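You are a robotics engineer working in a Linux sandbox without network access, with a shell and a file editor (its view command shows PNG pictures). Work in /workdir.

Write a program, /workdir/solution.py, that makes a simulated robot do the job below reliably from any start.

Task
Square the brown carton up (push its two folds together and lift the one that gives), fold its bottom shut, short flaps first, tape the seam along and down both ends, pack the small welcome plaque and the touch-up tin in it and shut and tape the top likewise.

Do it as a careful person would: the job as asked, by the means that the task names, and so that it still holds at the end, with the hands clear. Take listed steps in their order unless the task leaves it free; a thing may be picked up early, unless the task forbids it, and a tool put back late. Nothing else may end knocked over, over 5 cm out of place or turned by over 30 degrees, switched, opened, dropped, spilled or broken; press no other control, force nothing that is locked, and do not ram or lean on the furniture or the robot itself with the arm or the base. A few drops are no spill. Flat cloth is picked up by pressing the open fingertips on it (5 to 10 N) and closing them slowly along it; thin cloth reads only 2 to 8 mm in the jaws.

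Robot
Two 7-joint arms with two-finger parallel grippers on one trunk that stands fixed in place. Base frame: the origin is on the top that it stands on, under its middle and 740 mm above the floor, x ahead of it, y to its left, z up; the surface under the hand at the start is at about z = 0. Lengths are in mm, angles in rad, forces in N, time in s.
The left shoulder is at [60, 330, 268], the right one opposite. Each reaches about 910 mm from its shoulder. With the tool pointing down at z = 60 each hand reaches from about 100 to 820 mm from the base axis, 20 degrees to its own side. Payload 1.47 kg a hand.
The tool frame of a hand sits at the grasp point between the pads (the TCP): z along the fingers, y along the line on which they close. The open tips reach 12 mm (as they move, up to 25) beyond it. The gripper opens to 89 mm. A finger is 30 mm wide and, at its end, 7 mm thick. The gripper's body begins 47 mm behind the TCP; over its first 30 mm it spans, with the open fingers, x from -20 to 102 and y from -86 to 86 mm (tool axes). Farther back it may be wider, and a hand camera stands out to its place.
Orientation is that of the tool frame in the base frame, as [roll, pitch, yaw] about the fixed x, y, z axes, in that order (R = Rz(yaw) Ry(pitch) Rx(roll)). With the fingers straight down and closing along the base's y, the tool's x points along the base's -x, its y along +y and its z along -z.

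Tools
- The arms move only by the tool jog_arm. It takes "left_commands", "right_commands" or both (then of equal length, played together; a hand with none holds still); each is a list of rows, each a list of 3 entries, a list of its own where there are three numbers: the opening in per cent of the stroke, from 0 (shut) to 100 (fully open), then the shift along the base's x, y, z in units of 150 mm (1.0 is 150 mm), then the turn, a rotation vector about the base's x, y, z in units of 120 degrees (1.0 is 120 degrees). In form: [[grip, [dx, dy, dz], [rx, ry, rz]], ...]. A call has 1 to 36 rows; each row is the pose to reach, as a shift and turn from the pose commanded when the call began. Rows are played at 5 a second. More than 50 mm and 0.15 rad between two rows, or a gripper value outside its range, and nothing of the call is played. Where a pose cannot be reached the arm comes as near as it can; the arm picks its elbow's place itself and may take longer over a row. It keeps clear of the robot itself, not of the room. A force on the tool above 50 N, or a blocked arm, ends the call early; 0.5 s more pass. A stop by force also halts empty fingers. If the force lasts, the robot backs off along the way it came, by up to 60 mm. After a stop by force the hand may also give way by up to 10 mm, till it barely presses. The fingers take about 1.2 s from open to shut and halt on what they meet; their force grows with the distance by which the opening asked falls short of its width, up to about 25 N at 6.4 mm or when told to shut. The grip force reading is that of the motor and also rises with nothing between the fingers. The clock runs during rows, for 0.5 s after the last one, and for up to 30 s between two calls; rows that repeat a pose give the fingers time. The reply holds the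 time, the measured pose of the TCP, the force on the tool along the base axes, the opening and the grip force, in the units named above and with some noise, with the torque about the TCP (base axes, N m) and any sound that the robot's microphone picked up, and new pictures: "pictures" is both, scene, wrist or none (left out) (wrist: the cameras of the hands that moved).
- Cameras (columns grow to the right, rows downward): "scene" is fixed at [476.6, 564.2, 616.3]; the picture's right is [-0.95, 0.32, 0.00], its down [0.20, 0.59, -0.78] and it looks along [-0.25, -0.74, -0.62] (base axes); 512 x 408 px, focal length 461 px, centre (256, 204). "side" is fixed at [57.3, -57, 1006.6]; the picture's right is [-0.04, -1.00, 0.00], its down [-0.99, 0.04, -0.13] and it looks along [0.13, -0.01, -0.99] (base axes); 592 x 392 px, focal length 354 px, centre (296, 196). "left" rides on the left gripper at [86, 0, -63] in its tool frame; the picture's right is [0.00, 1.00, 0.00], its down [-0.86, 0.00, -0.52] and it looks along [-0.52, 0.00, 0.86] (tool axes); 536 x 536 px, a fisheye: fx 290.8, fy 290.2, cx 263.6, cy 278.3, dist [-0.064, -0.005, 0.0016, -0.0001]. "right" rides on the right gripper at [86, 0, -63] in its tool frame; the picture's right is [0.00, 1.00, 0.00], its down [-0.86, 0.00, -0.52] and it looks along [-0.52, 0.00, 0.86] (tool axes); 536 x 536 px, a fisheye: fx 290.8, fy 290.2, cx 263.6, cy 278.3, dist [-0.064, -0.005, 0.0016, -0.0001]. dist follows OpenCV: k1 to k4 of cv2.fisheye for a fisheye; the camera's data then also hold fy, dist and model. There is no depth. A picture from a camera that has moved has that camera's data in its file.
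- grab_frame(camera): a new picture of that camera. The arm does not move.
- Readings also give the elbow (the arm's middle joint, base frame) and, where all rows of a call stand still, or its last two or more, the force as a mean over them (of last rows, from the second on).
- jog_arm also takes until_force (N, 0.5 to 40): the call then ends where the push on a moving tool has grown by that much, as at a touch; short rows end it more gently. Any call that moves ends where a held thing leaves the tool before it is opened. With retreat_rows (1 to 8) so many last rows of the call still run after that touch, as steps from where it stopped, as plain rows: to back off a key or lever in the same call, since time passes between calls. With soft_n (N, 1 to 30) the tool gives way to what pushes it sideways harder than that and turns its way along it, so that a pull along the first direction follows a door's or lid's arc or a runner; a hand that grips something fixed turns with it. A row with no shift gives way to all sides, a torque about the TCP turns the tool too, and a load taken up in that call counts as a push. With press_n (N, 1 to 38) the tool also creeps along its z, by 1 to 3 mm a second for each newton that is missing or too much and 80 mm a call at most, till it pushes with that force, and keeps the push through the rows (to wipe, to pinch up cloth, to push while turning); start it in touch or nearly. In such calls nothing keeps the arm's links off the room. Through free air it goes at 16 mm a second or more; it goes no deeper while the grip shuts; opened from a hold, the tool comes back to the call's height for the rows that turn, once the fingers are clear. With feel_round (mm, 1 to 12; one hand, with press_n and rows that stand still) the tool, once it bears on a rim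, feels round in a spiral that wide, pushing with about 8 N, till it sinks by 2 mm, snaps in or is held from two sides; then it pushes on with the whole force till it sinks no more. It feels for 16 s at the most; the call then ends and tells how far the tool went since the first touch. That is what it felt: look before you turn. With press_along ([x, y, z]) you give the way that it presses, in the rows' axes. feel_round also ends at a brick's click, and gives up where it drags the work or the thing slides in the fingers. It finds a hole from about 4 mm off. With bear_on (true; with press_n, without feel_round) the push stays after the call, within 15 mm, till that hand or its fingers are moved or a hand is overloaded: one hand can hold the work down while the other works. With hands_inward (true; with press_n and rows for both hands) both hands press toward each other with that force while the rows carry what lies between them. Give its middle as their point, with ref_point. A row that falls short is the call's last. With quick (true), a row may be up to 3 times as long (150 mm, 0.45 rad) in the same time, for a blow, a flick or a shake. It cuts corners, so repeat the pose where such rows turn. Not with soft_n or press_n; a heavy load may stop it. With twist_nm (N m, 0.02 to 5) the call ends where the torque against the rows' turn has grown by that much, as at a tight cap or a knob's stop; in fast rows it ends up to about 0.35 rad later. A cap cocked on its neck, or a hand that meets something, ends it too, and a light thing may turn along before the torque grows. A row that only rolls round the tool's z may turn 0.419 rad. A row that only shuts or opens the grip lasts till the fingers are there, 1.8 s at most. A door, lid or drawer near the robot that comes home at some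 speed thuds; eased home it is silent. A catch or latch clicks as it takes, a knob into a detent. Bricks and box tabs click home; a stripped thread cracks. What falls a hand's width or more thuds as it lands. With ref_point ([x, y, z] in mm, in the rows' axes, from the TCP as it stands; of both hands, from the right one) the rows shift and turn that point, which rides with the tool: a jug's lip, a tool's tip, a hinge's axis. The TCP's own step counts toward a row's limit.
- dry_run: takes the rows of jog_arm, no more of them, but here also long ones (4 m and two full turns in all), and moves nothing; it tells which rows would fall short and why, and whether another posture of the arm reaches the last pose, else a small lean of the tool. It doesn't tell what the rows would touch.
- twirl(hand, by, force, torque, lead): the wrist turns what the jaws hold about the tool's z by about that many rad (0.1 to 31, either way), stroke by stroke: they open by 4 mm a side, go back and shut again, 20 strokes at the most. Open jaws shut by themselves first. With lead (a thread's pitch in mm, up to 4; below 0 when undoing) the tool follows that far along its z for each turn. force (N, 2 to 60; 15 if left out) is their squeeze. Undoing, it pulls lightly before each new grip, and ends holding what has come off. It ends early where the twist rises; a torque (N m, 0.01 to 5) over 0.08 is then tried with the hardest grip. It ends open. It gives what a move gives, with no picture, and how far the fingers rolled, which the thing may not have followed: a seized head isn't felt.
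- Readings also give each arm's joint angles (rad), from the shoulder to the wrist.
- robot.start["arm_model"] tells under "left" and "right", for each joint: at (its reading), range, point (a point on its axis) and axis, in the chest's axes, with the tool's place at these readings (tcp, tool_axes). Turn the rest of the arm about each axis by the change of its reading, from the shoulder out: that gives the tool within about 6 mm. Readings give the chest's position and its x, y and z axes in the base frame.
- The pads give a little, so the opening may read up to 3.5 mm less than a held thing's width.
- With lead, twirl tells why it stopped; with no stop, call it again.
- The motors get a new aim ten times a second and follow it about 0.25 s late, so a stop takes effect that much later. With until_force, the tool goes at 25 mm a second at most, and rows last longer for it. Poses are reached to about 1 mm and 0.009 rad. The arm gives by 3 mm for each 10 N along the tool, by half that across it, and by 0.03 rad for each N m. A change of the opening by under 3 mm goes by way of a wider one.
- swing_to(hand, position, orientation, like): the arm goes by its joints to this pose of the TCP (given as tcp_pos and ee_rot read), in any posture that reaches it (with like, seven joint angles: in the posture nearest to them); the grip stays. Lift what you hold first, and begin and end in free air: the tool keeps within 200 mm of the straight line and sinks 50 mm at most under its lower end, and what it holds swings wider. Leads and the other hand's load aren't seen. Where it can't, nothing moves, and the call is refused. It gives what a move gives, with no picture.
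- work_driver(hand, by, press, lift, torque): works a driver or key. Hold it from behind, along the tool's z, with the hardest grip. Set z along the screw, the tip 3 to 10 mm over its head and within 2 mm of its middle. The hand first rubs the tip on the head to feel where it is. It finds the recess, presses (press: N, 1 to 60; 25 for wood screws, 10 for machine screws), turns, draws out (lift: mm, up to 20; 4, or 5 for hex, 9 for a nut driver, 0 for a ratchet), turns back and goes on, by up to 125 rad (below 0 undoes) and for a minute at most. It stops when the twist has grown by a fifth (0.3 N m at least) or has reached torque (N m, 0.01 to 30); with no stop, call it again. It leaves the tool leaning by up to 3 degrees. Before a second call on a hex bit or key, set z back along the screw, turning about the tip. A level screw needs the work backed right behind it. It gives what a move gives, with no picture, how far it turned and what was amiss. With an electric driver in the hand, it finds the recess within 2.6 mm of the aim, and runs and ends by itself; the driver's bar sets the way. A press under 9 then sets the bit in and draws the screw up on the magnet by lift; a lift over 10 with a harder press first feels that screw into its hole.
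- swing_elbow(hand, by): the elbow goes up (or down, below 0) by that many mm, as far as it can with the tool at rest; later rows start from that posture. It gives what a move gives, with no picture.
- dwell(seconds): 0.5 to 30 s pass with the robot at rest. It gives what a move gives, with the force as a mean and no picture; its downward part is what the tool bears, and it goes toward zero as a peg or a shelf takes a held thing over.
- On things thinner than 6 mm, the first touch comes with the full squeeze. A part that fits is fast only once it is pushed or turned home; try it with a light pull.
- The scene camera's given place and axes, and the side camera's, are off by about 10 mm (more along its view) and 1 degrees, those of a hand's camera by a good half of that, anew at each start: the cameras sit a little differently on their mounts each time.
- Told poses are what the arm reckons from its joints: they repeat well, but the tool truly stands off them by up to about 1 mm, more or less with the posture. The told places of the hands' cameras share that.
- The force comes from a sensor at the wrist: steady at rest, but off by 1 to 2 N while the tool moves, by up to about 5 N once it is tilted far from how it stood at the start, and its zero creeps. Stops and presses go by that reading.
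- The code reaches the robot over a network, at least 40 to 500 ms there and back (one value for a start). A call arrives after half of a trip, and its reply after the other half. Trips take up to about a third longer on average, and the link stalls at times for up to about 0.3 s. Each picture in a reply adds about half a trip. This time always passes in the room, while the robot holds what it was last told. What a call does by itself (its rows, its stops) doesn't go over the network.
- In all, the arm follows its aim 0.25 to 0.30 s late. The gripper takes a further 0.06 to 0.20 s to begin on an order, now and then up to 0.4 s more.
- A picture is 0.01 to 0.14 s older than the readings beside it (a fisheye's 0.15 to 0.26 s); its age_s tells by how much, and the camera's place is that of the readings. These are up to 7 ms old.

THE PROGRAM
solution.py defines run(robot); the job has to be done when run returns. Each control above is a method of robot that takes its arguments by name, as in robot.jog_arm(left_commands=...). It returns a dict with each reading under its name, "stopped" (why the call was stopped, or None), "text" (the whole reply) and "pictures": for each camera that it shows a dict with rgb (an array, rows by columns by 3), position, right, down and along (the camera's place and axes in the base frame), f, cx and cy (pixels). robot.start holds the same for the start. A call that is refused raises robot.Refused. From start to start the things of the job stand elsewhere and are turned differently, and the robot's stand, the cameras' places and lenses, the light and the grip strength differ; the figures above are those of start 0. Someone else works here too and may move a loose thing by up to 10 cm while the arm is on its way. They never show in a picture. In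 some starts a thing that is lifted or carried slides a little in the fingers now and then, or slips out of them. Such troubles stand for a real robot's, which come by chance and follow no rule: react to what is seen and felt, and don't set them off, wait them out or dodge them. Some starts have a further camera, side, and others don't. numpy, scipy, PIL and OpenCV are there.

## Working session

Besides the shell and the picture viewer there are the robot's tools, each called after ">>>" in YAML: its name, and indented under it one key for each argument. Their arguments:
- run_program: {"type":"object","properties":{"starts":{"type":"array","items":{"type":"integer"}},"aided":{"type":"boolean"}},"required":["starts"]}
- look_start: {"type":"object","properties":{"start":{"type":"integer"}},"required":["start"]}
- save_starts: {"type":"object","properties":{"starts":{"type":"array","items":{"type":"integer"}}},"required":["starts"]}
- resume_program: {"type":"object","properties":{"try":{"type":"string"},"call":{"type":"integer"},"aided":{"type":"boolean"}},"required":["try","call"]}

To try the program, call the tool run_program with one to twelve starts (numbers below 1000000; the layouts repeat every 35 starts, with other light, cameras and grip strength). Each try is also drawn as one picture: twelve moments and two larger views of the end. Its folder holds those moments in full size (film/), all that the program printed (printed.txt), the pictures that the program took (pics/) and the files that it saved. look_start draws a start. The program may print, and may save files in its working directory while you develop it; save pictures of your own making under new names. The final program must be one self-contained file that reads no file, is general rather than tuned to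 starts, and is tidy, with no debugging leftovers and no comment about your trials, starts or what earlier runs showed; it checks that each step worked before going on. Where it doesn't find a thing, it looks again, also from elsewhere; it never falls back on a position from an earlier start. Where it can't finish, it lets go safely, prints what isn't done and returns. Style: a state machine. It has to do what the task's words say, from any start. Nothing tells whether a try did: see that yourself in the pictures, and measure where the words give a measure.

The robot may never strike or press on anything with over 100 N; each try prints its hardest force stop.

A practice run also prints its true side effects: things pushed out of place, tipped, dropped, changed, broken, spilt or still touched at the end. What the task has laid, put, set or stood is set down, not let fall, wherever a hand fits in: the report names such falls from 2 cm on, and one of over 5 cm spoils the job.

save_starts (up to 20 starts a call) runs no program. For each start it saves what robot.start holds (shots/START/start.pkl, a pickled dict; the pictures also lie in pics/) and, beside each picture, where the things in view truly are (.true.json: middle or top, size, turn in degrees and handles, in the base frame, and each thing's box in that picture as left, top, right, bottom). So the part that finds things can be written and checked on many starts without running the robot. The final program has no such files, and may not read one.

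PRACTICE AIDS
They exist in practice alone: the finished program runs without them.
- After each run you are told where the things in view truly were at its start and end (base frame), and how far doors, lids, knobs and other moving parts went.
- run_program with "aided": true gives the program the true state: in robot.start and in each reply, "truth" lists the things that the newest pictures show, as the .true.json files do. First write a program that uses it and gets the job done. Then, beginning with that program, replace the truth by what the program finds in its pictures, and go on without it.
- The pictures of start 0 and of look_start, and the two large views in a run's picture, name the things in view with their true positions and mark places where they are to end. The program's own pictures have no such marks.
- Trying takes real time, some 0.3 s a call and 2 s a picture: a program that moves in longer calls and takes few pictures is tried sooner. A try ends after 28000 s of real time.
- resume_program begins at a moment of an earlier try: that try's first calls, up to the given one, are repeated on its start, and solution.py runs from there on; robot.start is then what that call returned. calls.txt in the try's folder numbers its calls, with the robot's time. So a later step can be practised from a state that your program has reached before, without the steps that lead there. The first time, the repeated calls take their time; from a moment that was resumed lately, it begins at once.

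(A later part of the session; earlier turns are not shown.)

>>> run_program:
  starts: [1097,1098,1099,1100,1102,1103,1104,1105,1106,1107,1108,1109]

```text
start 1097: the program ran to its end; ended at 991 s after 519 calls; force stops 0; side effects: none; picture: runs/068_start1097/film.png
truly, at the start (base frame, mm): brown carton middle [148.0, -137.0, 2.0], turned -90.0 degrees; small welcome plaque middle [299.0, 84.0, 10.0], turned 153.0 degrees; brown carton inside top [103.0, -137.0, 89.0], turned -90.0 degrees; touch-up tin middle [141.0, 149.0, 23.0], turned -99.0 degrees; carton leaflet middle [488.0, -222.0, 133.0], turned -90.0 degrees; brown carton back top flap middle [242.0, -307.0, 12.0], turned to 0.0 degrees (shut 90.0, open 0.0); brown carton left top flap middle [238.0, -102.0, 9.0], turned to 0.0 degrees (shut 90.0, open 0.0); brown carton back wall middle [148.0, -307.0, 12.0], turned to 178.0 degrees (shut 90.0, open 0.0); brown carton front top flap middle [242.0, -137.0, 2.0], turned to 0.0 degrees (shut 90.0, open 0.0); red tape gun middle [168.0, -582.0, 29.0], turned 0.0 degrees
truly, at the end (base frame, mm): brown carton middle [292.0, -41.0, 52.0], turned -92.0 degrees; small welcome plaque middle [150.0, -28.0, 17.0], turned 89.0 degrees; brown carton inside top [205.0, -37.0, 8.0], turned -92.0 degrees; touch-up tin middle [209.0, -45.0, 27.0], turned -56.0 degrees; brown carton right top flap middle [202.0, -116.0, 99.0], turned to 89.9 degrees (shut 90.0, open 0.0); brown carton front top flap middle [249.0, -39.0, 103.0], turned to 89.9 degrees (shut 90.0, open 0.0); brown carton left top flap middle [208.0, 41.0, 99.0], turned to 89.9 degrees (shut 90.0, open 0.0); brown carton back top flap middle [161.0, -35.0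, 103.0], turned to 90.1 degrees (shut 90.0, open 0.0); brown carton right wall middle [200.0, -159.0, 52.0], turned to 90.1 degrees (shut 90.0, open 0.0); brown carton left wall middle [210.0, 84.0, 52.0], turned to 90.1 degrees (shut 90.0, open 0.0); brown carton back wall middle [118.0, -34.0, 52.0], turned to 89.9 degrees (shut 90.0, open 0.0); carton leaflet middle [488.0, -222.0, 133.0], turned -90.0 degrees; brown carton left bottom flap middle [208.0, 41.0, 5.0], turned to 89.8 degrees (shut 90.0, open 0.0); brown carton front bottom flap middle [249.0, -39.0, 2.0], turned to 90.0 degrees (shut 90.0, open 0.0); brown carton back bottom flap middle [161.0, -35.0, 2.0], turned to 90.0 degrees (shut 90.0, open 0.0)
truly, parts that move: brown carton back top flap turns from 90 (shut) to 0 (open) degrees: 0 at the start, 0 to 90.3 on the way, 90.1 at the end; brown carton left top flap turns from 90 (shut) to 0 (open) degrees: 0 at the start, 0 to 135.8 on the way, 89.9 at the end; brown carton back wall turns from 90 (shut) to 0 (open) degrees: 178 at the start, 70.7 to 178 on the way, 89.9 at the end; brown carton front top flap turns from 90 (shut) to 0 (open) degrees: 0 at the start, 0 to 90.3 on the way, 89.9 at the end; brown carton left wall turns from 90 (shut) to 0 (open) degrees: 2 at the start, 2 to 109.3 on the way, 90.1 at the end; brown carton left bottom flap turns from 90 (shut) to 0 (open) degrees: 0 at the start, 0 to 147.3 on the way, 89.8 at the end; brown carton front bottom flap turns from 90 (shut) to 0 (open) degrees: 0 at the start, -1.5 to 90.3 on the way, 90 at the end; brown carton back bottom flap turns from 90 (shut) to 0 (open) degrees: 0 at the start, -1.5 to 90.3 on the way, 90 at the end
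tape (bottom): the flaps do not lie level under the hand
The carton is packed and taped.

start 1098: the program ran to its end; ended at 1031 s after 472 calls; force stops 0; side effects: none; picture: runs/068_start1098/film.png
truly, at the start (base frame, mm): brown carton middle [141.0, -143.0, 2.0], turned -77.0 degrees; small welcome plaque middle [232.0, 139.0, 10.0], turned -98.0 degrees; brown carton inside top [97.0, -153.0, 89.0], turned -77.0 degrees; touch-up tin middle [125.0, 137.0, 23.0], turned -21.0 degrees; carton leaflet middle [495.0, -140.0, 133.0], turned -89.0 degrees; brown carton back top flap middle [269.0, -289.0, 12.0], turned to 0.0 degrees (shut 90.0, open 0.0); red tape gun middle [189.0, -538.0, 29.0], turned 21.0 degrees; brown carton left top flap middle [221.0, -89.0, 9.0], turned to 0.0 degrees (shut 90.0, open 0.0); brown carton right wall middle [185.0, -344.0, 5.0], turned to 2.0 degrees (shut 90.0, open 0.0); brown carton front top flap middle [232.0, -123.0, 2.0], turned to 0.0 degrees (shut 90.0, open 0.0); brown carton back wall middle [177.0, -309.0, 12.0], turned to 178.0 degrees (shut 90.0, open 0.0); brown carton left wall middle [133.0, -109.0, 9.0], turned to 2.0 degrees (shut 90.0, open 0.0)
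truly, at the end (base frame, mm): brown carton middle [292.0, -41.0, 52.0], turned -92.0 degrees; small welcome plaque middle [149.0, -27.0, 17.0], turned -90.0 degrees; brown carton inside top [205.0, -38.0, 8.0], turned -92.0 degrees; touch-up tin middle [209.0, -48.0, 27.0], turned -23.0 degrees; brown carton right top flap middle [202.0, -116.0, 99.0], turned to 89.9 degrees (shut 90.0, open 0.0); brown carton front top flap middle [249.0, -39.0, 103.0], turned to 89.8 degrees (shut 90.0, open 0.0); brown carton left top flap middle [208.0, 41.0, 99.0], turned to 89.9 degrees (shut 90.0, open 0.0); brown carton back top flap middle [161.0, -36.0, 103.0], turned to 90.2 degrees (shut 90.0, open 0.0); brown carton right wall middle [200.0, -159.0, 52.0], turned to 90.0 degrees (shut 90.0, open 0.0); brown carton left wall middle [209.0, 84.0, 52.0], turned to 90.0 degrees (shut 90.0, open 0.0); carton leaflet middle [495.0, -140.0, 133.0], turned -89.0 degrees; brown carton back wall middle [118.0, -34.0, 52.0], turned to 90.0 degrees (shut 90.0, open 0.0); brown carton left bottom flap middle [208.0, 41.0, 5.0], turned to 89.8 degrees (shut 90.0, open 0.0); brown carton front bottom flap middle [249.0, -39.0, 2.0], turned to 90.0 degrees (shut 90.0, open 0.0); brown carton back bottom flap middle [161.0, -36.0, 2.0], turned to 90.0 degrees (shut 90.0, open 0.0)
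truly, parts that move: brown carton back top flap turns from 90 (shut) to 0 (open) degrees: 0 at the start, 0 to 90.3 on the way, 90.2 at the end; brown carton left top flap turns from 90 (shut) to 0 (open) degrees: 0 at the start, 0 to 135 on the way, 89.9 at the end; brown carton right wall turns from 90 (shut) to 0 (open) degrees: 2 at the start, 2 to 90.1 on the way, 90 at the end; brown carton front top flap turns from 90 (shut) to 0 (open) degrees: 0 at the start, -0.1 to 90.3 on the way, 89.8 at the end; brown carton back wall turns from 90 (shut) to 0 (open) degrees: 178 at the start, 71.1 to 178 on the way, 90 at the end; brown carton left wall turns from 90 (shut) to 0 (open) degrees: 2 at the start, 2 to 108.9 on the way, 90 at the end; brown carton left bottom flap turns from 90 (shut) to 0 (open) degrees: 0 at the start, 0 to 147.2 on the way, 89.8 at the end; brown carton back bottom flap turns from 90 (shut) to 0 (open) degrees: 0 at the start, -1.6 to 90.3 on the way, 90 at the end
The carton is packed and taped.

start 1099: the program ran to its end; ended at 990 s after 461 calls; force stops 0; side effects: none; picture: runs/068_start1099/film.png
truly, at the start (base frame, mm): brown carton middle [195.0, -87.0, 2.0], turned -80.0 degrees; small welcome plaque middle [187.0, 219.0, 10.0], turned 165.0 degrees; brown carton inside top [151.0, -94.0, 89.0], turned -80.0 degrees; touch-up tin middle [153.0, 96.0, 23.0], turned 12.0 degrees; carton leaflet middle [509.0, -139.0, 133.0], turned -78.0 degrees; brown carton back top flap middle [316.0, -238.0, 12.0], turned to 0.0 degrees (shut 90.0, open 0.0); brown carton left top flap middle [278.0, -37.0, 9.0], turned to 0.0 degrees (shut 90.0, open 0.0); brown carton back wall middle [224.0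, -254.0, 12.0], turned to 178.0 degrees (shut 90.0, open 0.0); brown carton front top flap middle [287.0, -71.0, 2.0], turned to 0.0 degrees (shut 90.0, open 0.0); brown carton left wall middle [189.0, -52.0, 9.0], turned to 2.0 degrees (shut 90.0, open 0.0); brown carton back bottom flap middle [131.0, -270.0, 12.0], turned to 0.0 degrees (shut 90.0, open 0.0); brown carton front bottom flap middle [102.0, -103.0, 2.0], turned to 0.0 degrees (shut 90.0, open 0.0); brown carton left bottom flap middle [100.0, -68.0, 9.0], turned to 0.0 degrees (shut 90.0, open 0.0)
truly, at the end (base frame, mm): brown carton middle [292.0, -41.0, 52.0], turned -92.0 degrees; small welcome plaque middle [150.0, -27.0, 17.0], turned 88.0 degrees; brown carton inside top [205.0, -38.0, 8.0], turned -92.0 degrees; touch-up tin middle [209.0, -48.0, 27.0], turned 55.0 degrees; brown carton right top flap middle [202.0, -116.0, 99.0], turned to 89.9 degrees (shut 90.0, open 0.0); brown carton front top flap middle [249.0, -39.0, 103.0], turned to 89.9 degrees (shut 90.0, open 0.0); brown carton left top flap middle [208.0, 41.0, 99.0], turned to 89.9 degrees (shut 90.0, open 0.0); brown carton back top flap middle [162.0, -36.0, 103.0], turned to 90.1 degrees (shut 90.0, open 0.0); brown carton right wall middle [200.0, -159.0, 52.0], turned to 90.0 degrees (shut 90.0, open 0.0); brown carton left wall middle [210.0, 84.0, 52.0], turned to 90.0 degrees (shut 90.0, open 0.0); brown carton back wall middle [118.0, -34.0, 52.0], turned to 90.0 degrees (shut 90.0, open 0.0); carton leaflet middle [509.0, -139.0, 133.0], turned -78.0 degrees; brown carton left bottom flap middle [208.0, 41.0, 5.0], turned to 89.8 degrees (shut 90.0, open 0.0); brown carton front bottom flap middle [249.0, -39.0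, 2.0], turned to 90.0 degrees (shut 90.0, open 0.0); brown carton back bottom flap middle [162.0, -36.0, 2.0], turned to 90.0 degrees (shut 90.0, open 0.0)
truly, parts that move: brown carton back top flap turns from 90 (shut) to 0 (open) degrees: 0 at the start, -0.1 to 90.3 on the way, 90.1 at the end; brown carton left top flap turns from 90 (shut) to 0 (open) degrees: 0 at the start, 0 to 135.8 on the way, 89.9 at the end; brown carton back wall turns from 90 (shut) to 0 (open) degrees: 178 at the start, 71.1 to 178 on the way, 90 at the end; brown carton front top flap turns from 90 (shut) to 0 (open) degrees: 0 at the start, 0 to 90.3 on the way, 89.9 at the end; brown carton left wall turns from 90 (shut) to 0 (open) degrees: 2 at the start, 2 to 108.9 on the way, 90 at the end; brown carton back bottom flap turns from 90 (shut) to 0 (open) degrees: 0 at the start, -2 to 90.3 on the way, 90 at the end; brown carton front bottom flap turns from 90 (shut) to 0 (open) degrees: 0 at the start, -1.5 to 90.3 on the way, 90 at the end; brown carton left bottom flap turns from 90 (shut) to 0 (open) degrees: 0 at the start, 0 to 142.7 on the way, 89.8 at the end
The carton is packed and taped.

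start 1100: the program ran to its end; ended at 946 s after 454 calls; force stops 0; side effects: none; picture: runs/068_start1100/film.png
truly, at the start (base frame, mm): brown carton middle [211.0, -180.0, 2.0], turned -95.0 degrees; small welcome plaque middle [205.0, 142.0, 10.0], turned 97.0 degrees; brown carton inside top [167.0, -176.0, 89.0], turned -95.0 degrees; touch-up tin middle [321.0, 81.0, 23.0], turned -29.0 degrees; carton leaflet middle [467.0, -227.0, 133.0], turned -101.0 degrees; brown carton back top flap middle [290.0, -357.0, 12.0], turned to 0.0 degrees (shut 90.0, open 0.0); red tape gun middle [184.0, -608.0, 29.0], turned 12.0 degrees; brown carton left top flap middle [304.0, -152.0, 9.0], turned to 0.0 degrees (shut 90.0, open 0.0); brown carton back wall middle [197.0, -349.0, 12.0], turned to 178.0 degrees (shut 90.0, open 0.0); brown carton front top flap middle [305.0, -188.0, 2.0], turned to 0.0 degrees (shut 90.0, open 0.0); brown carton left wall middle [214.0, -145.0, 9.0], turned to 2.0 degrees (shut 90.0, open 0.0)
truly, at the end (base frame, mm): brown carton middle [253.0, -161.0, 52.0], turned -110.0 degrees; small welcome plaque middle [120.0, -104.0, 17.0], turned 70.0 degrees; brown carton inside top [172.0, -132.0, 8.0], turned -110.0 degrees; touch-up tin middle [173.0, -141.0, 27.0], turned -48.0 degrees; red tape gun middle [225.0, -600.0, 29.0], turned 12.0 degrees; brown carton left top flap middle [198.0, -58.0, 99.0], turned to 89.7 degrees (shut 90.0, open 0.0); brown carton back top flap middle [131.0, -117.0, 103.0], turned to 89.9 degrees (shut 90.0, open 0.0); brown carton left wall middle [213.0, -17.0, 52.0], turned to 90.1 degrees (shut 90.0, open 0.0); brown carton front top flap middle [213.0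, -147.0, 103.0], turned to 89.7 degrees (shut 90.0, open 0.0); brown carton back wall middle [90.0, -102.0, 52.0], turned to 89.9 degrees (shut 90.0, open 0.0); brown carton right top flap middle [145.0, -206.0, 99.0], turned to 89.7 degrees (shut 90.0, open 0.0); brown carton left bottom flap middle [198.0, -58.0, 5.0], turned to 89.7 degrees (shut 90.0, open 0.0); brown carton back bottom flap middle [131.0, -117.0, 2.0], turned to 90.0 degrees (shut 90.0, open 0.0); brown carton front bottom flap middle [213.0, -147.0, 2.0], turned to 90.0 degrees (shut 90.0, open 0.0); brown carton right wall middle [131.0, -246.0, 52.0], turned to 90.1 degrees (shut 90.0, open 0.0); brown carton right bottom flap middle [145.0, -206.0, 5.0], turned to 89.7 degrees (shut 90.0, open 0.0)
truly, parts that move: brown carton back top flap turns from 90 (shut) to 0 (open) degrees: 0 at the start, -0.2 to 90.3 on the way, 89.9 at the end; brown carton left top flap turns from 90 (shut) to 0 (open) degrees: 0 at the start, -0.1 to 135.1 on the way, 89.7 at the end; brown carton back wall turns from 90 (shut) to 0 (open) degrees: 178 at the start, 70.9 to 178 on the way, 89.9 at the end; brown carton front top flap turns from 90 (shut) to 0 (open) degrees: 0 at the start, -0.7 to 90.3 on the way, 89.7 at the end; brown carton left wall turns from 90 (shut) to 0 (open) degrees: 2 at the start, 2 to 109.1 on the way, 90.1 at the end; brown carton left bottom flap turns from 90 (shut) to 0 (open) degrees: 0 at the start, 0 to 141.9 on the way, 89.7 at the end; brown carton front bottom flap turns from 90 (shut) to 0 (open) degrees: 0 at the start, -1.5 to 90.3 on the way, 90 at the end; brown carton back bottom flap turns from 90 (shut) to 0 (open) degrees: 0 at the start, -2 to 90.3 on the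 way, 90 at the end
tape (top): the roller does not meet the carton
tape_again (top): the right arm finds no way to [  96. -560.  131.]
tape_again (top): the right arm finds no way to [  96. -560.  131.]
tape_again (top): the right arm finds no way to [  96. -560.  131.]
tape_again (top): the right arm finds no way to [  96. -560.  131.]
tape_again (top): the right arm finds no way to [  96. -560.  131.]
tape_again (top): the right arm finds no way to [  96. -560.  131.]
Not done: tape the top

start 1102: the program ran to its end; ended at 917 s after 487 calls; force stops 0; side effects: none; picture: runs/068_start1102/film.png
truly, at the start (base frame, mm): brown carton middle [137.0, -80.0, 2.0], turned -101.0 degrees; small welcome plaque middle [323.0, 241.0, 10.0], turned 96.0 degrees; brown carton inside top [94.0, -72.0, 89.0], turned -101.0 degrees; touch-up tin middle [153.0, 192.0, 23.0], turned -140.0 degrees; carton leaflet middle [577.0, -84.0, 133.0], turned -86.0 degrees; brown carton left top flap middle [232.0, -63.0, 9.0], turned to 0.0 degrees (shut 90.0, open 0.0); brown carton front top flap middle [230.0, -98.0, 2.0], turned to 0.0 degrees (shut 90.0, open 0.0); brown carton back top flap middle [197.0, -265.0, 12.0], turned to 0.0 degrees (shut 90.0, open 0.0); brown carton left wall middle [144.0, -46.0, 9.0], turned to 2.0 degrees (shut 90.0, open 0.0)
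truly, at the end (base frame, mm): brown carton middle [292.0, -41.0, 52.0], turned -92.0 degrees; small welcome plaque middle [151.0, -29.0, 17.0], turned 86.0 degrees; brown carton inside top [205.0, -38.0, 8.0], turned -92.0 degrees; touch-up tin middle [210.0, -48.0, 27.0], turned -97.0 degrees; brown carton right top flap middle [203.0, -116.0, 99.0], turned to 89.9 degrees (shut 90.0, open 0.0); brown carton front top flap middle [249.0, -39.0, 103.0], turned to 89.9 degrees (shut 90.0, open 0.0); brown carton left top flap middle [208.0, 41.0, 99.0], turned to 89.9 degrees (shut 90.0, open 0.0); brown carton back top flap middle [162.0, -36.0, 103.0], turned to 90.2 degrees (shut 90.0, open 0.0); brown carton right wall middle [201.0, -159.0, 52.0], turned to 89.9 degrees (shut 90.0, open 0.0); brown carton left wall middle [210.0, 84.0, 52.0], turned to 89.9 degrees (shut 90.0, open 0.0); brown carton back wall middle [119.0, -34.0, 52.0], turned to 90.1 degrees (shut 90.0, open 0.0); brown carton left bottom flap middle [208.0, 41.0, 5.0], turned to 89.8 degrees (shut 90.0, open 0.0); brown carton front bottom flap middle [249.0, -39.0, 2.0], turned to 90.0 degrees (shut 90.0, open 0.0); brown carton back bottom flap middle [162.0, -36.0, 2.0], turned to 90.0 degrees (shut 90.0, open 0.0); carton leaflet middle [577.0, -84.0, 133.0], turned -86.0 degrees
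truly, parts that move: brown carton left top flap turns from 90 (shut) to 0 (open) degrees: 0 at the start, 0 to 134.9 on the way, 89.9 at the end; brown carton front top flap turns from 90 (shut) to 0 (open) degrees: 0 at the start, -0.1 to 90.3 on the way, 89.9 at the end; brown carton back top flap turns from 90 (shut) to 0 (open) degrees: 0 at the start, -0.1 to 90.3 on the way, 90.2 at the end; brown carton left wall turns from 90 (shut) to 0 (open) degrees: 2 at the start, 2 to 108.9 on the way, 89.9 at the end; brown carton back wall turns from 90 (shut) to 0 (open) degrees: 178 at the start, 71.1 to 178 on the way, 90.1 at the end; brown carton back bottom flap turns from 90 (shut) to 0 (open) degrees: 0 at the start, -1.8 to 90.3 on the way, 90 at the end; brown carton front bottom flap turns from 90 (shut) to 0 (open) degrees: 0 at the start, -1.5 to 90.3 on the way, 90 at the end; brown carton left bottom flap turns from 90 (shut) to 0 (open) degrees: 0 at the start, 0 to 145.2 on the way, 89.8 at the end
The carton is packed and taped.

start 1103: the program ran to its end; ended at 894 s after 474 calls; force stops 0; side effects: none; picture: runs/068_start1103/film.png
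truly, at the start (base frame, mm): brown carton middle [148.0, -137.0, 2.0], turned -90.0 degrees; small welcome plaque middle [236.0, 69.0, 10.0], turned 180.0 degrees; brown carton inside top [103.0, -137.0, 89.0], turned -90.0 degrees; touch-up tin middle [318.0, 187.0, 23.0], turned 70.0 degrees; carton leaflet middle [488.0, -222.0, 133.0], turned -90.0 degrees; brown carton back top flap middle [242.0, -307.0, 12.0], turned to 0.0 degrees (shut 90.0, open 0.0); brown carton left top flap middle [238.0, -102.0, 9.0], turned to 0.0 degrees (shut 90.0, open 0.0); brown carton front top flap middle [242.0, -137.0, 2.0], turned to 0.0 degrees (shut 90.0, open 0.0); brown carton back wall middle [148.0, -307.0, 12.0], turned to 178.0 degrees (shut 90.0, open 0.0); brown carton left wall middle [148.0, -102.0, 9.0], turned to 2.0 degrees (shut 90.0, open 0.0)
truly, at the end (base frame, mm): brown carton middle [292.0, -40.0, 52.0], turned -92.0 degrees; small welcome plaque middle [151.0, -29.0, 17.0], turned -92.0 degrees; brown carton inside top [205.0, -37.0, 8.0], turned -92.0 degrees; touch-up tin middle [209.0, -47.0, 27.0], turned 63.0 degrees; brown carton right top flap middle [202.0, -115.0, 99.0], turned to 90.0 degrees (shut 90.0, open 0.0); brown carton front top flap middle [248.0, -39.0, 103.0], turned to 89.9 degrees (shut 90.0, open 0.0); brown carton left top flap middle [208.0, 42.0, 99.0], turned to 90.0 degrees (shut 90.0, open 0.0); brown carton back top flap middle [161.0, -35.0, 103.0], turned to 90.3 degrees (shut 90.0, open 0.0); brown carton right wall middle [200.0, -158.0, 52.0], turned to 90.0 degrees (shut 90.0, open 0.0); brown carton left wall middle [209.0, 85.0, 52.0], turned to 90.0 degrees (shut 90.0, open 0.0); brown carton back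 wall middle [118.0, -33.0, 52.0], turned to 90.0 degrees (shut 90.0, open 0.0); carton leaflet middle [488.0, -222.0, 133.0], turned -90.0 degrees; brown carton left bottom flap middle [208.0, 42.0, 5.0], turned to 89.8 degrees (shut 90.0, open 0.0); brown carton front bottom flap middle [248.0, -39.0, 2.0], turned to 90.0 degrees (shut 90.0, open 0.0); brown carton back bottom flap middle [161.0, -35.0, 2.0], turned to 90.0 degrees (shut 90.0, open 0.0)
truly, parts that move: brown carton back top flap turns from 90 (shut) to 0 (open) degrees: 0 at the start, 0 to 90.3 on the way, 90.3 at the end; brown carton left top flap turns from 90 (shut) to 0 (open) degrees: 0 at the start, 0 to 135.7 on the way, 90 at the end; brown carton front top flap turns from 90 (shut) to 0 (open) degrees: 0 at the start, -0.2 to 90.3 on the way, 89.9 at the end; brown carton back wall turns from 90 (shut) to 0 (open) degrees: 178 at the start, 71 to 178 on the way, 90 at the end; brown carton left wall turns from 90 (shut) to 0 (open) degrees: 2 at the start, 2 to 109 on the way, 90 at the end; brown carton left bottom flap turns from 90 (shut) to 0 (open) degrees: 0 at the start, 0 to 144.1 on the way, 89.8 at the end; brown carton front bottom flap turns from 90 (shut) to 0 (open) degrees: 0 at the start, -1.5 to 90.3 on the way, 90 at the end; brown carton back bottom flap turns from 90 (shut) to 0 (open) degrees: 0 at the start, -1.7 to 90.3 on the way, 90 at the end
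The carton is packed and taped.

start 1104: the program ran to its end; ended at 918 s after 462 calls; force stops 0; side effects: none; picture: runs/068_start1104/film.png
truly, at the start (base frame, mm): brown carton middle [148.0, -87.0, 2.0], turned -90.0 degrees; small welcome plaque middle [232.0, 215.0, 10.0], turned -119.0 degrees; brown carton inside top [103.0, -87.0, 89.0], turned -90.0 degrees; touch-up tin middle [106.0, 235.0, 23.0], turned -158.0 degrees; carton leaflet middle [488.0, -172.0, 133.0], turned -90.0 degrees; brown carton left top flap middle [238.0, -52.0, 9.0], turned to 0.0 degrees (shut 90.0, open 0.0); brown carton front top flap middle [242.0, -87.0, 2.0], turned to 0.0 degrees (shut 90.0, open 0.0); brown carton back top flap middle [242.0, -257.0, 12.0], turned to 0.0 degrees (shut 90.0, open 0.0); brown carton left wall middle [148.0, -52.0, 9.0], turned to 2.0 degrees (shut 90.0, open 0.0); brown carton back wall middle [148.0, -257.0, 12.0], turned to 178.0 degrees (shut 90.0, open 0.0)
truly, at the end (base frame, mm): brown carton middle [292.0, -43.0, 52.0], turned -92.0 degrees; small welcome plaque middle [151.0, -27.0, 17.0], turned 86.0 degrees; brown carton inside top [205.0, -39.0, 8.0], turned -92.0 degrees; touch-up tin middle [209.0, -50.0, 27.0], turned -115.0 degrees; brown carton right top flap middle [202.0, -118.0, 99.0], turned to 90.0 degrees (shut 90.0, open 0.0); brown carton front top flap middle [249.0, -41.0, 103.0], turned to 89.9 degrees (shut 90.0, open 0.0); brown carton left top flap middle [208.0, 39.0, 99.0], turned to 90.0 degrees (shut 90.0, open 0.0); brown carton back top flap middle [161.0, -37.0, 103.0], turned to 90.3 degrees (shut 90.0, open 0.0); brown carton right wall middle [200.0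, -161.0, 52.0], turned to 90.1 degrees (shut 90.0, open 0.0); brown carton left wall middle [209.0, 83.0, 52.0], turned to 90.1 degrees (shut 90.0, open 0.0); carton leaflet middle [488.0, -172.0, 133.0], turned -90.0 degrees; brown carton back wall middle [118.0, -36.0, 52.0], turned to 89.9 degrees (shut 90.0, open 0.0); brown carton front bottom flap middle [249.0, -41.0, 2.0], turned to 90.0 degrees (shut 90.0, open 0.0); brown carton left bottom flap middle [208.0, 39.0, 5.0], turned to 89.8 degrees (shut 90.0, open 0.0); brown carton back bottom flap middle [161.0, -37.0, 2.0], turned to 90.0 degrees (shut 90.0, open 0.0)
truly, parts that move: brown carton left top flap turns from 90 (shut) to 0 (open) degrees: 0 at the start, 0 to 135.6 on the way, 90 at the end; brown carton front top flap turns from 90 (shut) to 0 (open) degrees: 0 at the start, 0 to 90.3 on the way, 89.9 at the end; brown carton back top flap turns from 90 (shut) to 0 (open) degrees: 0 at the start, 0 to 90.3 on the way, 90.3 at the end; brown carton left wall turns from 90 (shut) to 0 (open) degrees: 2 at the start, 2 to 109 on the way, 90.1 at the end; brown carton back wall turns from 90 (shut) to 0 (open) degrees: 178 at the start, 71 to 178 on the way, 89.9 at the end; brown carton left bottom flap turns from 90 (shut) to 0 (open) degrees: 0 at the start, 0 to 139 on the way, 89.8 at the end; brown carton front bottom flap turns from 90 (shut) to 0 (open) degrees: 0 at the start, -1.5 to 90.3 on the way, 90 at the end; brown carton back bottom flap turns from 90 (shut) to 0 (open) degrees: 0 at the start, -2.1 to 90.3 on the way, 90 at the end
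The carton is packed and taped.

start 1105: the program ran to its end; ended at 994 s after 529 calls; force stops 0; side effects: none; picture: runs/068_start1105/film.png
truly, at the start (base frame, mm): brown carton middle [133.0, -150.0, 2.0], turned -89.0 degrees; small welcome plaque middle [242.0, 191.0, 10.0], turned -4.0 degrees; brown carton inside top [88.0, -150.0, 89.0], turned -89.0 degrees; touch-up tin middle [162.0, 83.0, 23.0], turned 153.0 degrees; carton leaflet middle [529.0, -155.0, 133.0], turned -99.0 degrees; brown carton back top flap middle [228.0, -319.0, 12.0], turned to 0.0 degrees (shut 90.0, open 0.0); brown carton left top flap middle [222.0, -114.0, 9.0], turned to 0.0 degrees (shut 90.0, open 0.0); brown carton front top flap middle [227.0, -149.0, 2.0], turned to 0.0 degrees (shut 90.0, open 0.0); brown carton back wall middle [134.0, -319.0, 12.0], turned to 178.0 degrees (shut 90.0, open 0.0); red tape gun middle [151.0, -540.0, 29.0], turned 15.0 degrees; brown carton left wall middle [132.0, -114.0, 9.0], turned to 2.0 degrees (shut 90.0, open 0.0)
truly, at the end (base frame, mm): brown carton middle [292.0, -41.0, 52.0], turned -92.0 degrees; small welcome plaque middle [151.0, -29.0, 17.0], turned -92.0 degrees; brown carton inside top [206.0, -38.0, 8.0], turned -92.0 degrees; touch-up tin middle [209.0, -46.0, 27.0], turned -164.0 degrees; brown carton right top flap middle [203.0, -117.0, 99.0], turned to 90.0 degrees (shut 90.0, open 0.0); brown carton front top flap middle [249.0, -40.0, 103.0], turned to 90.2 degrees (shut 90.0, open 0.0); brown carton left top flap middle [208.0, 41.0, 99.0], turned to 90.0 degrees (shut 90.0, open 0.0); brown carton back top flap middle [162.0, -36.0, 103.0], turned to 90.3 degrees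 (shut 90.0, open 0.0); brown carton right wall middle [201.0, -160.0, 52.0], turned to 90.0 degrees (shut 90.0, open 0.0); brown carton left wall middle [210.0, 84.0, 52.0], turned to 90.0 degrees (shut 90.0, open 0.0); brown carton back wall middle [119.0, -35.0, 52.0], turned to 90.0 degrees (shut 90.0, open 0.0); carton leaflet middle [529.0, -155.0, 133.0], turned -99.0 degrees; brown carton left bottom flap middle [208.0, 41.0, 5.0], turned to 89.8 degrees (shut 90.0, open 0.0); brown carton front bottom flap middle [249.0, -40.0, 2.0], turned to 90.0 degrees (shut 90.0, open 0.0); brown carton back bottom flap middle [162.0, -36.0, 2.0], turned to 90.0 degrees (shut 90.0, open 0.0)
truly, parts that move: brown carton back top flap turns from 90 (shut) to 0 (open) degrees: 0 at the start, -0.2 to 90.3 on the way, 90.3 at the end; brown carton left top flap turns from 90 (shut) to 0 (open) degrees: 0 at the start, 0 to 135.9 on the way, 90 at the end; brown carton front top flap turns from 90 (shut) to 0 (open) degrees: 0 at the start, -0.1 to 90.3 on the way, 90.2 at the end; brown carton back wall turns from 90 (shut) to 0 (open) degrees: 178 at the start, 71.2 to 178 on the way, 90 at the end; brown carton left wall turns from 90 (shut) to 0 (open) degrees: 2 at the start, 2 to 108.8 on the way, 90 at the end; brown carton left bottom flap turns from 90 (shut) to 0 (open) degrees: 0 at the start, 0 to 140.6 on the way, 89.8 at the end; brown carton back bottom flap turns from 90 (shut) to 0 (open) degrees: 0 at the start, -2 to 90.3 on the way, 90 at the end; brown carton front bottom flap turns from 90 (shut) to 0 (open) degrees: 0 at the start, -1.5 to 90.3 on the way, 90 at the end
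clear_bench (bottom): the plaque has slipped out of the hand
tape (bottom): the gun has slid far in the fingers
The carton is packed and taped.

start 1106: the program ran to its end; ended at 1064 s after 522 calls; force stops 0; side effects: none; picture: runs/068_start1106/film.png
truly, at the start (base frame, mm): brown carton middle [199.0, -173.0, 2.0], turned -105.0 degrees; small welcome plaque middle [200.0, 148.0, 10.0], turned -180.0 degrees; brown carton inside top [156.0, -161.0, 89.0], turned -105.0 degrees; touch-up tin middle [57.0, 187.0, 23.0], turned 92.0 degrees; carton leaflet middle [548.0, -173.0, 133.0], turned -97.0 degrees; brown carton back top flap middle [246.0, -361.0, 12.0], turned to 0.0 degrees (shut 90.0, open 0.0); brown carton left top flap middle [295.0, -162.0, 9.0], turned to 0.0 degrees (shut 90.0, open 0.0); red tape gun middle [186.0, -534.0, 29.0], turned -29.0 degrees; brown carton front top flap middle [290.0, -197.0, 2.0], turned to 0.0 degrees (shut 90.0, open 0.0); brown carton back wall middle [155.0, -337.0, 12.0], turned to 178.0 degrees (shut 90.0, open 0.0); brown carton left wall middle [209.0, -139.0, 9.0], turned to 2.0 degrees (shut 90.0, open 0.0)
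truly, at the end (base frame, mm): brown carton middle [291.0, -41.0, 52.0], turned -92.0 degrees; small welcome plaque middle [151.0, -29.0, 17.0], turned 87.0 degrees; brown carton inside top [205.0, -37.0, 8.0], turned -92.0 degrees; touch-up tin middle [210.0, -47.0, 27.0], turned 90.0 degrees; brown carton right top flap middle [201.0, -115.0, 99.0], turned to 89.9 degrees (shut 90.0, open 0.0); brown carton front top flap middle [248.0, -39.0, 103.0], turned to 89.8 degrees (shut 90.0, open 0.0); brown carton left top flap middle [208.0, 42.0, 99.0], turned to 89.9 degrees (shut 90.0, open 0.0); brown carton back top flap middle [161.0, -35.0, 103.0], turned to 90.1 degrees (shut 90.0, open 0.0); brown carton right wall middle [199.0, -159.0, 52.0], turned to 90.0 degrees (shut 90.0, open 0.0); brown carton left wall middle [210.0, 85.0, 52.0], turned to 90.0 degrees (shut 90.0, open 0.0); brown carton back wall middle [118.0, -33.0, 52.0], turned to 90.0 degrees (shut 90.0, open 0.0); brown carton left bottom flap middle [208.0, 42.0, 5.0], turned to 89.8 degrees (shut 90.0, open 0.0); brown carton front bottom flap middle [248.0, -39.0, 2.0], turned to 90.0 degrees (shut 90.0, open 0.0); carton leaflet middle [548.0, -173.0, 133.0], turned -97.0 degrees; brown carton back bottom flap middle [161.0, -35.0, 2.0], turned to 90.0 degrees (shut 90.0, open 0.0)
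truly, parts that move: brown carton back top flap turns from 90 (shut) to 0 (open) degrees: 0 at the start, -0.1 to 90.3 on the way, 90.1 at the end; brown carton left top flap turns from 90 (shut) to 0 (open) degrees: 0 at the start, -0.1 to 134.5 on the way, 89.9 at the end; brown carton front top flap turns from 90 (shut) to 0 (open) degrees: 0 at the start, -0.5 to 90.3 on the way, 89.8 at the end; brown carton back wall turns from 90 (shut) to 0 (open) degrees: 178 at the start, 70.8 to 178 on the way, 90 at the end; brown carton left wall turns from 90 (shut) to 0 (open) degrees: 2 at the start, 2 to 109.2 on the way, 90 at the end; brown carton left bottom flap turns from 90 (shut) to 0 (open) degrees: 0 at the start, 0 to 142.4 on the way, 89.8 at the end; brown carton front bottom flap turns from 90 (shut) to 0 (open) degrees: 0 at the start, -1.5 to 90.3 on the way, 90 at the end; brown carton back bottom flap turns from 90 (shut) to 0 (open) degrees: 0 at the start, -2.3 to 90.3 on the way, 90 at the end
tack (bottom): the tape gun has slipped out of the hand
The carton is packed and taped.

start 1107: the program ran to its end; ended at 1090 s after 576 calls; force stops 0; side effects: none; picture: runs/068_start1107/film.png
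truly, at the start (base frame, mm): brown carton middle [150.0, -55.0, 2.0], turned -98.0 degrees; small welcome plaque middle [302.0, 193.0, 10.0], turned 167.0 degrees; brown carton inside top [106.0, -49.0, 89.0], turned -98.0 degrees; touch-up tin middle [315.0, 316.0, 23.0], turned 145.0 degrees; carton leaflet middle [565.0, -51.0, 133.0], turned -95.0 degrees; brown carton left top flap middle [244.0, -33.0, 9.0], turned to 0.0 degrees (shut 90.0, open 0.0); brown carton front top flap middle [243.0, -69.0, 2.0], turned to 0.0 degrees (shut 90.0, open 0.0); brown carton back top flap middle [218.0, -237.0, 12.0], turned to 0.0 degrees (shut 90.0, open 0.0); brown carton left wall middle [155.0, -21.0, 9.0], turned to 2.0 degrees (shut 90.0, open 0.0)
truly, at the end (base frame, mm): brown carton middle [294.0, -38.0, 52.0], turned -93.0 degrees; small welcome plaque middle [152.0, -23.0, 17.0], turned -92.0 degrees; brown carton inside top [207.0, -34.0, 8.0], turned -93.0 degrees; touch-up tin middle [211.0, -43.0, 27.0], turned 144.0 degrees; brown carton right top flap middle [203.0, -112.0, 99.0], turned to 89.9 degrees (shut 90.0, open 0.0); brown carton front top flap middle [250.0, -36.0, 103.0], turned to 89.8 degrees (shut 90.0, open 0.0); brown carton left top flap middle [211.0, 45.0, 99.0], turned to 89.9 degrees (shut 90.0, open 0.0); brown carton back top flap middle [163.0, -31.0, 103.0], turned to 90.2 degrees (shut 90.0, open 0.0); brown carton right wall middle [200.0, -155.0, 52.0], turned to 89.9 degrees (shut 90.0, open 0.0); brown carton left wall middle [213.0, 88.0, 52.0], turned to 89.9 degrees (shut 90.0, open 0.0); brown carton back wall middle [120.0, -29.0, 52.0], turned to 90.1 degrees (shut 90.0, open 0.0); brown carton left bottom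 flap middle [211.0, 45.0, 5.0], turned to 89.8 degrees (shut 90.0, open 0.0); brown carton front bottom flap middle [250.0, -36.0, 2.0], turned to 90.0 degrees (shut 90.0, open 0.0); brown carton back bottom flap middle [163.0, -31.0, 2.0], turned to 90.0 degrees (shut 90.0, open 0.0); carton leaflet middle [565.0, -51.0, 133.0], turned -95.0 degrees
truly, parts that move: brown carton left top flap turns from 90 (shut) to 0 (open) degrees: 0 at the start, 0 to 134.9 on the way, 89.9 at the end; brown carton front top flap turns from 90 (shut) to 0 (open) degrees: 0 at the start, -0.2 to 90.3 on the way, 89.8 at the end; brown carton back top flap turns from 90 (shut) to 0 (open) degrees: 0 at the start, 0 to 90.3 on the way, 90.2 at the end; brown carton left wall turns from 90 (shut) to 0 (open) degrees: 2 at the start, 2 to 109.3 on the way, 89.9 at the end; brown carton back wall turns from 90 (shut) to 0 (open) degrees: 178 at the start, 70.7 to 178 on the way, 90.1 at the end; brown carton left bottom flap turns from 90 (shut) to 0 (open) degrees: 0 at the start, 0 to 147.9 on the way, 89.8 at the end; brown carton front bottom flap turns from 90 (shut) to 0 (open) degrees: 0 at the start, -1.5 to 90.3 on the way, 90 at the end; brown carton back bottom flap turns from 90 (shut) to 0 (open) degrees: 0 at the start, -2 to 90.3 on the way, 90 at the end
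pack_tin (top): the tin has slipped out of the hand
tack (top): the right arm was stopped on its way
The carton is packed and taped.

start 1108: the program ran to its end; ended at 960 s after 456 calls; force stops 0; side effects: none; picture: runs/068_start1108/film.png
truly, at the start (base frame, mm): brown carton middle [219.0, -154.0, 2.0], turned -114.0 degrees; small welcome plaque middle [312.0, 167.0, 10.0], turned 29.0 degrees; brown carton inside top [178.0, -136.0, 89.0], turned -114.0 degrees; touch-up tin middle [50.0, 187.0, 23.0], turned 103.0 degrees; carton leaflet middle [517.0, -150.0, 133.0], turned -90.0 degrees; brown carton front top flap middle [304.0, -192.0, 2.0], turned to 0.0 degrees (shut 90.0, open 0.0); brown carton left top flap middle [315.0, -159.0, 9.0], turned to 0.0 degrees (shut 90.0, open 0.0); brown carton back top flap middle [235.0, -347.0, 12.0], turned to 0.0 degrees (shut 90.0, open 0.0); brown carton left wall middle [233.0, -122.0, 9.0], turned to 2.0 degrees (shut 90.0, open 0.0); brown carton back wall middle [149.0, -309.0, 12.0], turned to 178.0 degrees (shut 90.0, open 0.0); brown carton left bottom flap middle [151.0, -85.0, 9.0], turned to 0.0 degrees (shut 90.0, open 0.0); brown carton front bottom flap middle [133.0, -116.0, 2.0], turned to 0.0 degrees (shut 90.0, open 0.0); brown carton back bottom flap middle [64.0, -271.0, 12.0], turned to 0.0 degrees (shut 90.0, open 0.0)
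truly, at the end (base frame, mm): brown carton middle [294.0, -41.0, 52.0], turned -92.0 degrees; small welcome plaque middle [151.0, -30.0, 17.0], turned -92.0 degrees; brown carton inside top [207.0, -38.0, 8.0], turned -92.0 degrees; touch-up tin middle [210.0, -47.0, 27.0], turned 101.0 degrees; brown carton right top flap middle [204.0, -116.0, 99.0], turned to 89.8 degrees (shut 90.0, open 0.0); brown carton front top flap middle [251.0, -40.0, 103.0], turned to 89.9 degrees (shut 90.0, open 0.0); brown carton left top flap middle [210.0, 41.0, 99.0], turned to 89.8 degrees (shut 90.0, open 0.0); brown carton back top flap middle [164.0, -36.0, 103.0], turned to 90.1 degrees (shut 90.0, open 0.0); brown carton right wall middle [202.0, -160.0, 52.0], turned to 89.9 degrees (shut 90.0, open 0.0); brown carton left wall middle [212.0, 84.0, 52.0], turned to 89.9 degrees (shut 90.0, open 0.0); brown carton back wall middle [120.0, -34.0, 52.0], turned to 90.1 degrees (shut 90.0, open 0.0); carton leaflet middle [517.0, -150.0, 133.0], turned -90.0 degrees; brown carton left bottom flap middle [210.0, 41.0, 5.0], turned to 89.8 degrees (shut 90.0, open 0.0); brown carton front bottom flap middle [251.0, -40.0, 2.0], turned to 90.0 degrees (shut 90.0, open 0.0); brown carton back bottom flap middle [164.0, -36.0, 2.0], turned to 90.0 degrees (shut 90.0, open 0.0)
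truly, parts that move: brown carton front top flap turns from 90 (shut) to 0 (open) degrees: 0 at the start, -0.2 to 90.3 on the way, 89.9 at the end; brown carton left top flap turns from 90 (shut) to 0 (open) degrees: 0 at the start, -0.2 to 136.4 on the way, 89.8 at the end; brown carton back top flap turns from 90 (shut) to 0 (open) degrees: 0 at the start, 0 to 90.3 on the way, 90.1 at the end; brown carton left wall turns from 90 (shut) to 0 (open) degrees: 2 at the start, 2 to 108.7 on the way, 89.9 at the end; brown carton back wall turns from 90 (shut) to 0 (open) degrees: 178 at the start, 71.3 to 178 on the way, 90.1 at the end; brown carton left bottom flap turns from 90 (shut) to 0 (open) degrees: 0 at the start, 0 to 150 on the way, 89.8 at the end; brown carton front bottom flap turns from 90 (shut) to 0 (open) degrees: 0 at the start, -1.5 to 90.3 on the way, 90 at the end; brown carton back bottom flap turns from 90 (shut) to 0 (open) degrees: 0 at the start, -1.8 to 90.3 on the way, 90 at the end
The carton is packed and taped.

start 1109: the program ran to its end; ended at 953 s after 456 calls; force stops 0; side effects: none; picture: runs/068_start1109/film.png
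truly, at the start (base frame, mm): brown carton middle [137.0, -57.0, 2.0], turned -97.0 degrees; small welcome plaque middle [255.0, 215.0, 10.0], turned -131.0 degrees; brown carton inside top [93.0, -52.0, 89.0], turned -97.0 degrees; touch-up tin middle [93.0, 135.0, 23.0], turned -60.0 degrees; carton leaflet middle [507.0, -150.0, 133.0], turned -108.0 degrees; brown carton left top flap middle [231.0, -33.0, 9.0], turned to 0.0 degrees (shut 90.0, open 0.0); brown carton front top flap middle [231.0, -68.0, 2.0], turned to 0.0 degrees (shut 90.0, open 0.0); brown carton back top flap middle [211.0, -237.0, 12.0], turned to 0.0 degrees (shut 90.0, open 0.0); brown carton left wall middle [142.0, -22.0, 9.0], turned to 2.0 degrees (shut 90.0, open 0.0)
truly, at the end (base frame, mm): brown carton middle [293.0, -40.0, 52.0], turned -92.0 degrees; small welcome plaque middle [151.0, -27.0, 17.0], turned 88.0 degrees; brown carton inside top [206.0, -37.0, 8.0], turned -92.0 degrees; touch-up tin middle [210.0, -46.0, 27.0], turned -17.0 degrees; brown carton right top flap middle [203.0, -115.0, 99.0], turned to 89.9 degrees (shut 90.0, open 0.0); brown carton front top flap middle [250.0, -39.0, 103.0], turned to 89.8 degrees (shut 90.0, open 0.0); brown carton left top flap middle [209.0, 42.0, 99.0], turned to 89.9 degrees (shut 90.0, open 0.0); brown carton back top flap middle [162.0, -35.0, 103.0], turned to 90.1 degrees (shut 90.0, open 0.0); brown carton right wall middle [201.0, -159.0, 52.0], turned to 90.0 degrees (shut 90.0, open 0.0); brown carton left wall middle [211.0, 85.0, 52.0], turned to 90.0 degrees (shut 90.0, open 0.0); brown carton back wall middle [119.0, -33.0, 52.0], turned to 90.0 degrees (shut 90.0, open 0.0); carton leaflet middle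 [507.0, -150.0, 133.0], turned -108.0 degrees; brown carton left bottom flap middle [209.0, 42.0, 5.0], turned to 89.8 degrees (shut 90.0, open 0.0); brown carton front bottom flap middle [250.0, -39.0, 2.0], turned to 90.0 degrees (shut 90.0, open 0.0); brown carton back bottom flap middle [162.0, -35.0, 2.0], turned to 90.0 degrees (shut 90.0, open 0.0)
truly, parts that move: brown carton left top flap turns from 90 (shut) to 0 (open) degrees: 0 at the start, 0 to 134.7 on the way, 89.9 at the end; brown carton front top flap turns from 90 (shut) to 0 (open) degrees: 0 at the start, -0.3 to 90.3 on the way, 89.8 at the end; brown carton back top flap turns from 90 (shut) to 0 (open) degrees: 0 at the start, 0 to 90.3 on the way, 90.1 at the end; brown carton left wall turns from 90 (shut) to 0 (open) degrees: 2 at the start, 2 to 109 on the way, 90 at the end; brown carton back wall turns from 90 (shut) to 0 (open) degrees: 178 at the start, 71 to 178 on the way, 90 at the end; brown carton left bottom flap turns from 90 (shut) to 0 (open) degrees: 0 at the start, 0 to 145.9 on the way, 89.8 at the end; brown carton front bottom flap turns from 90 (shut) to 0 (open) degrees: 0 at the start, -1.5 to 90.3 on the way, 90 at the end; brown carton back bottom flap turns from 90 (shut) to 0 (open) degrees: 0 at the start, -2.1 to 90.3 on the way, 90 at the end
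The carton is packed and taped.
```

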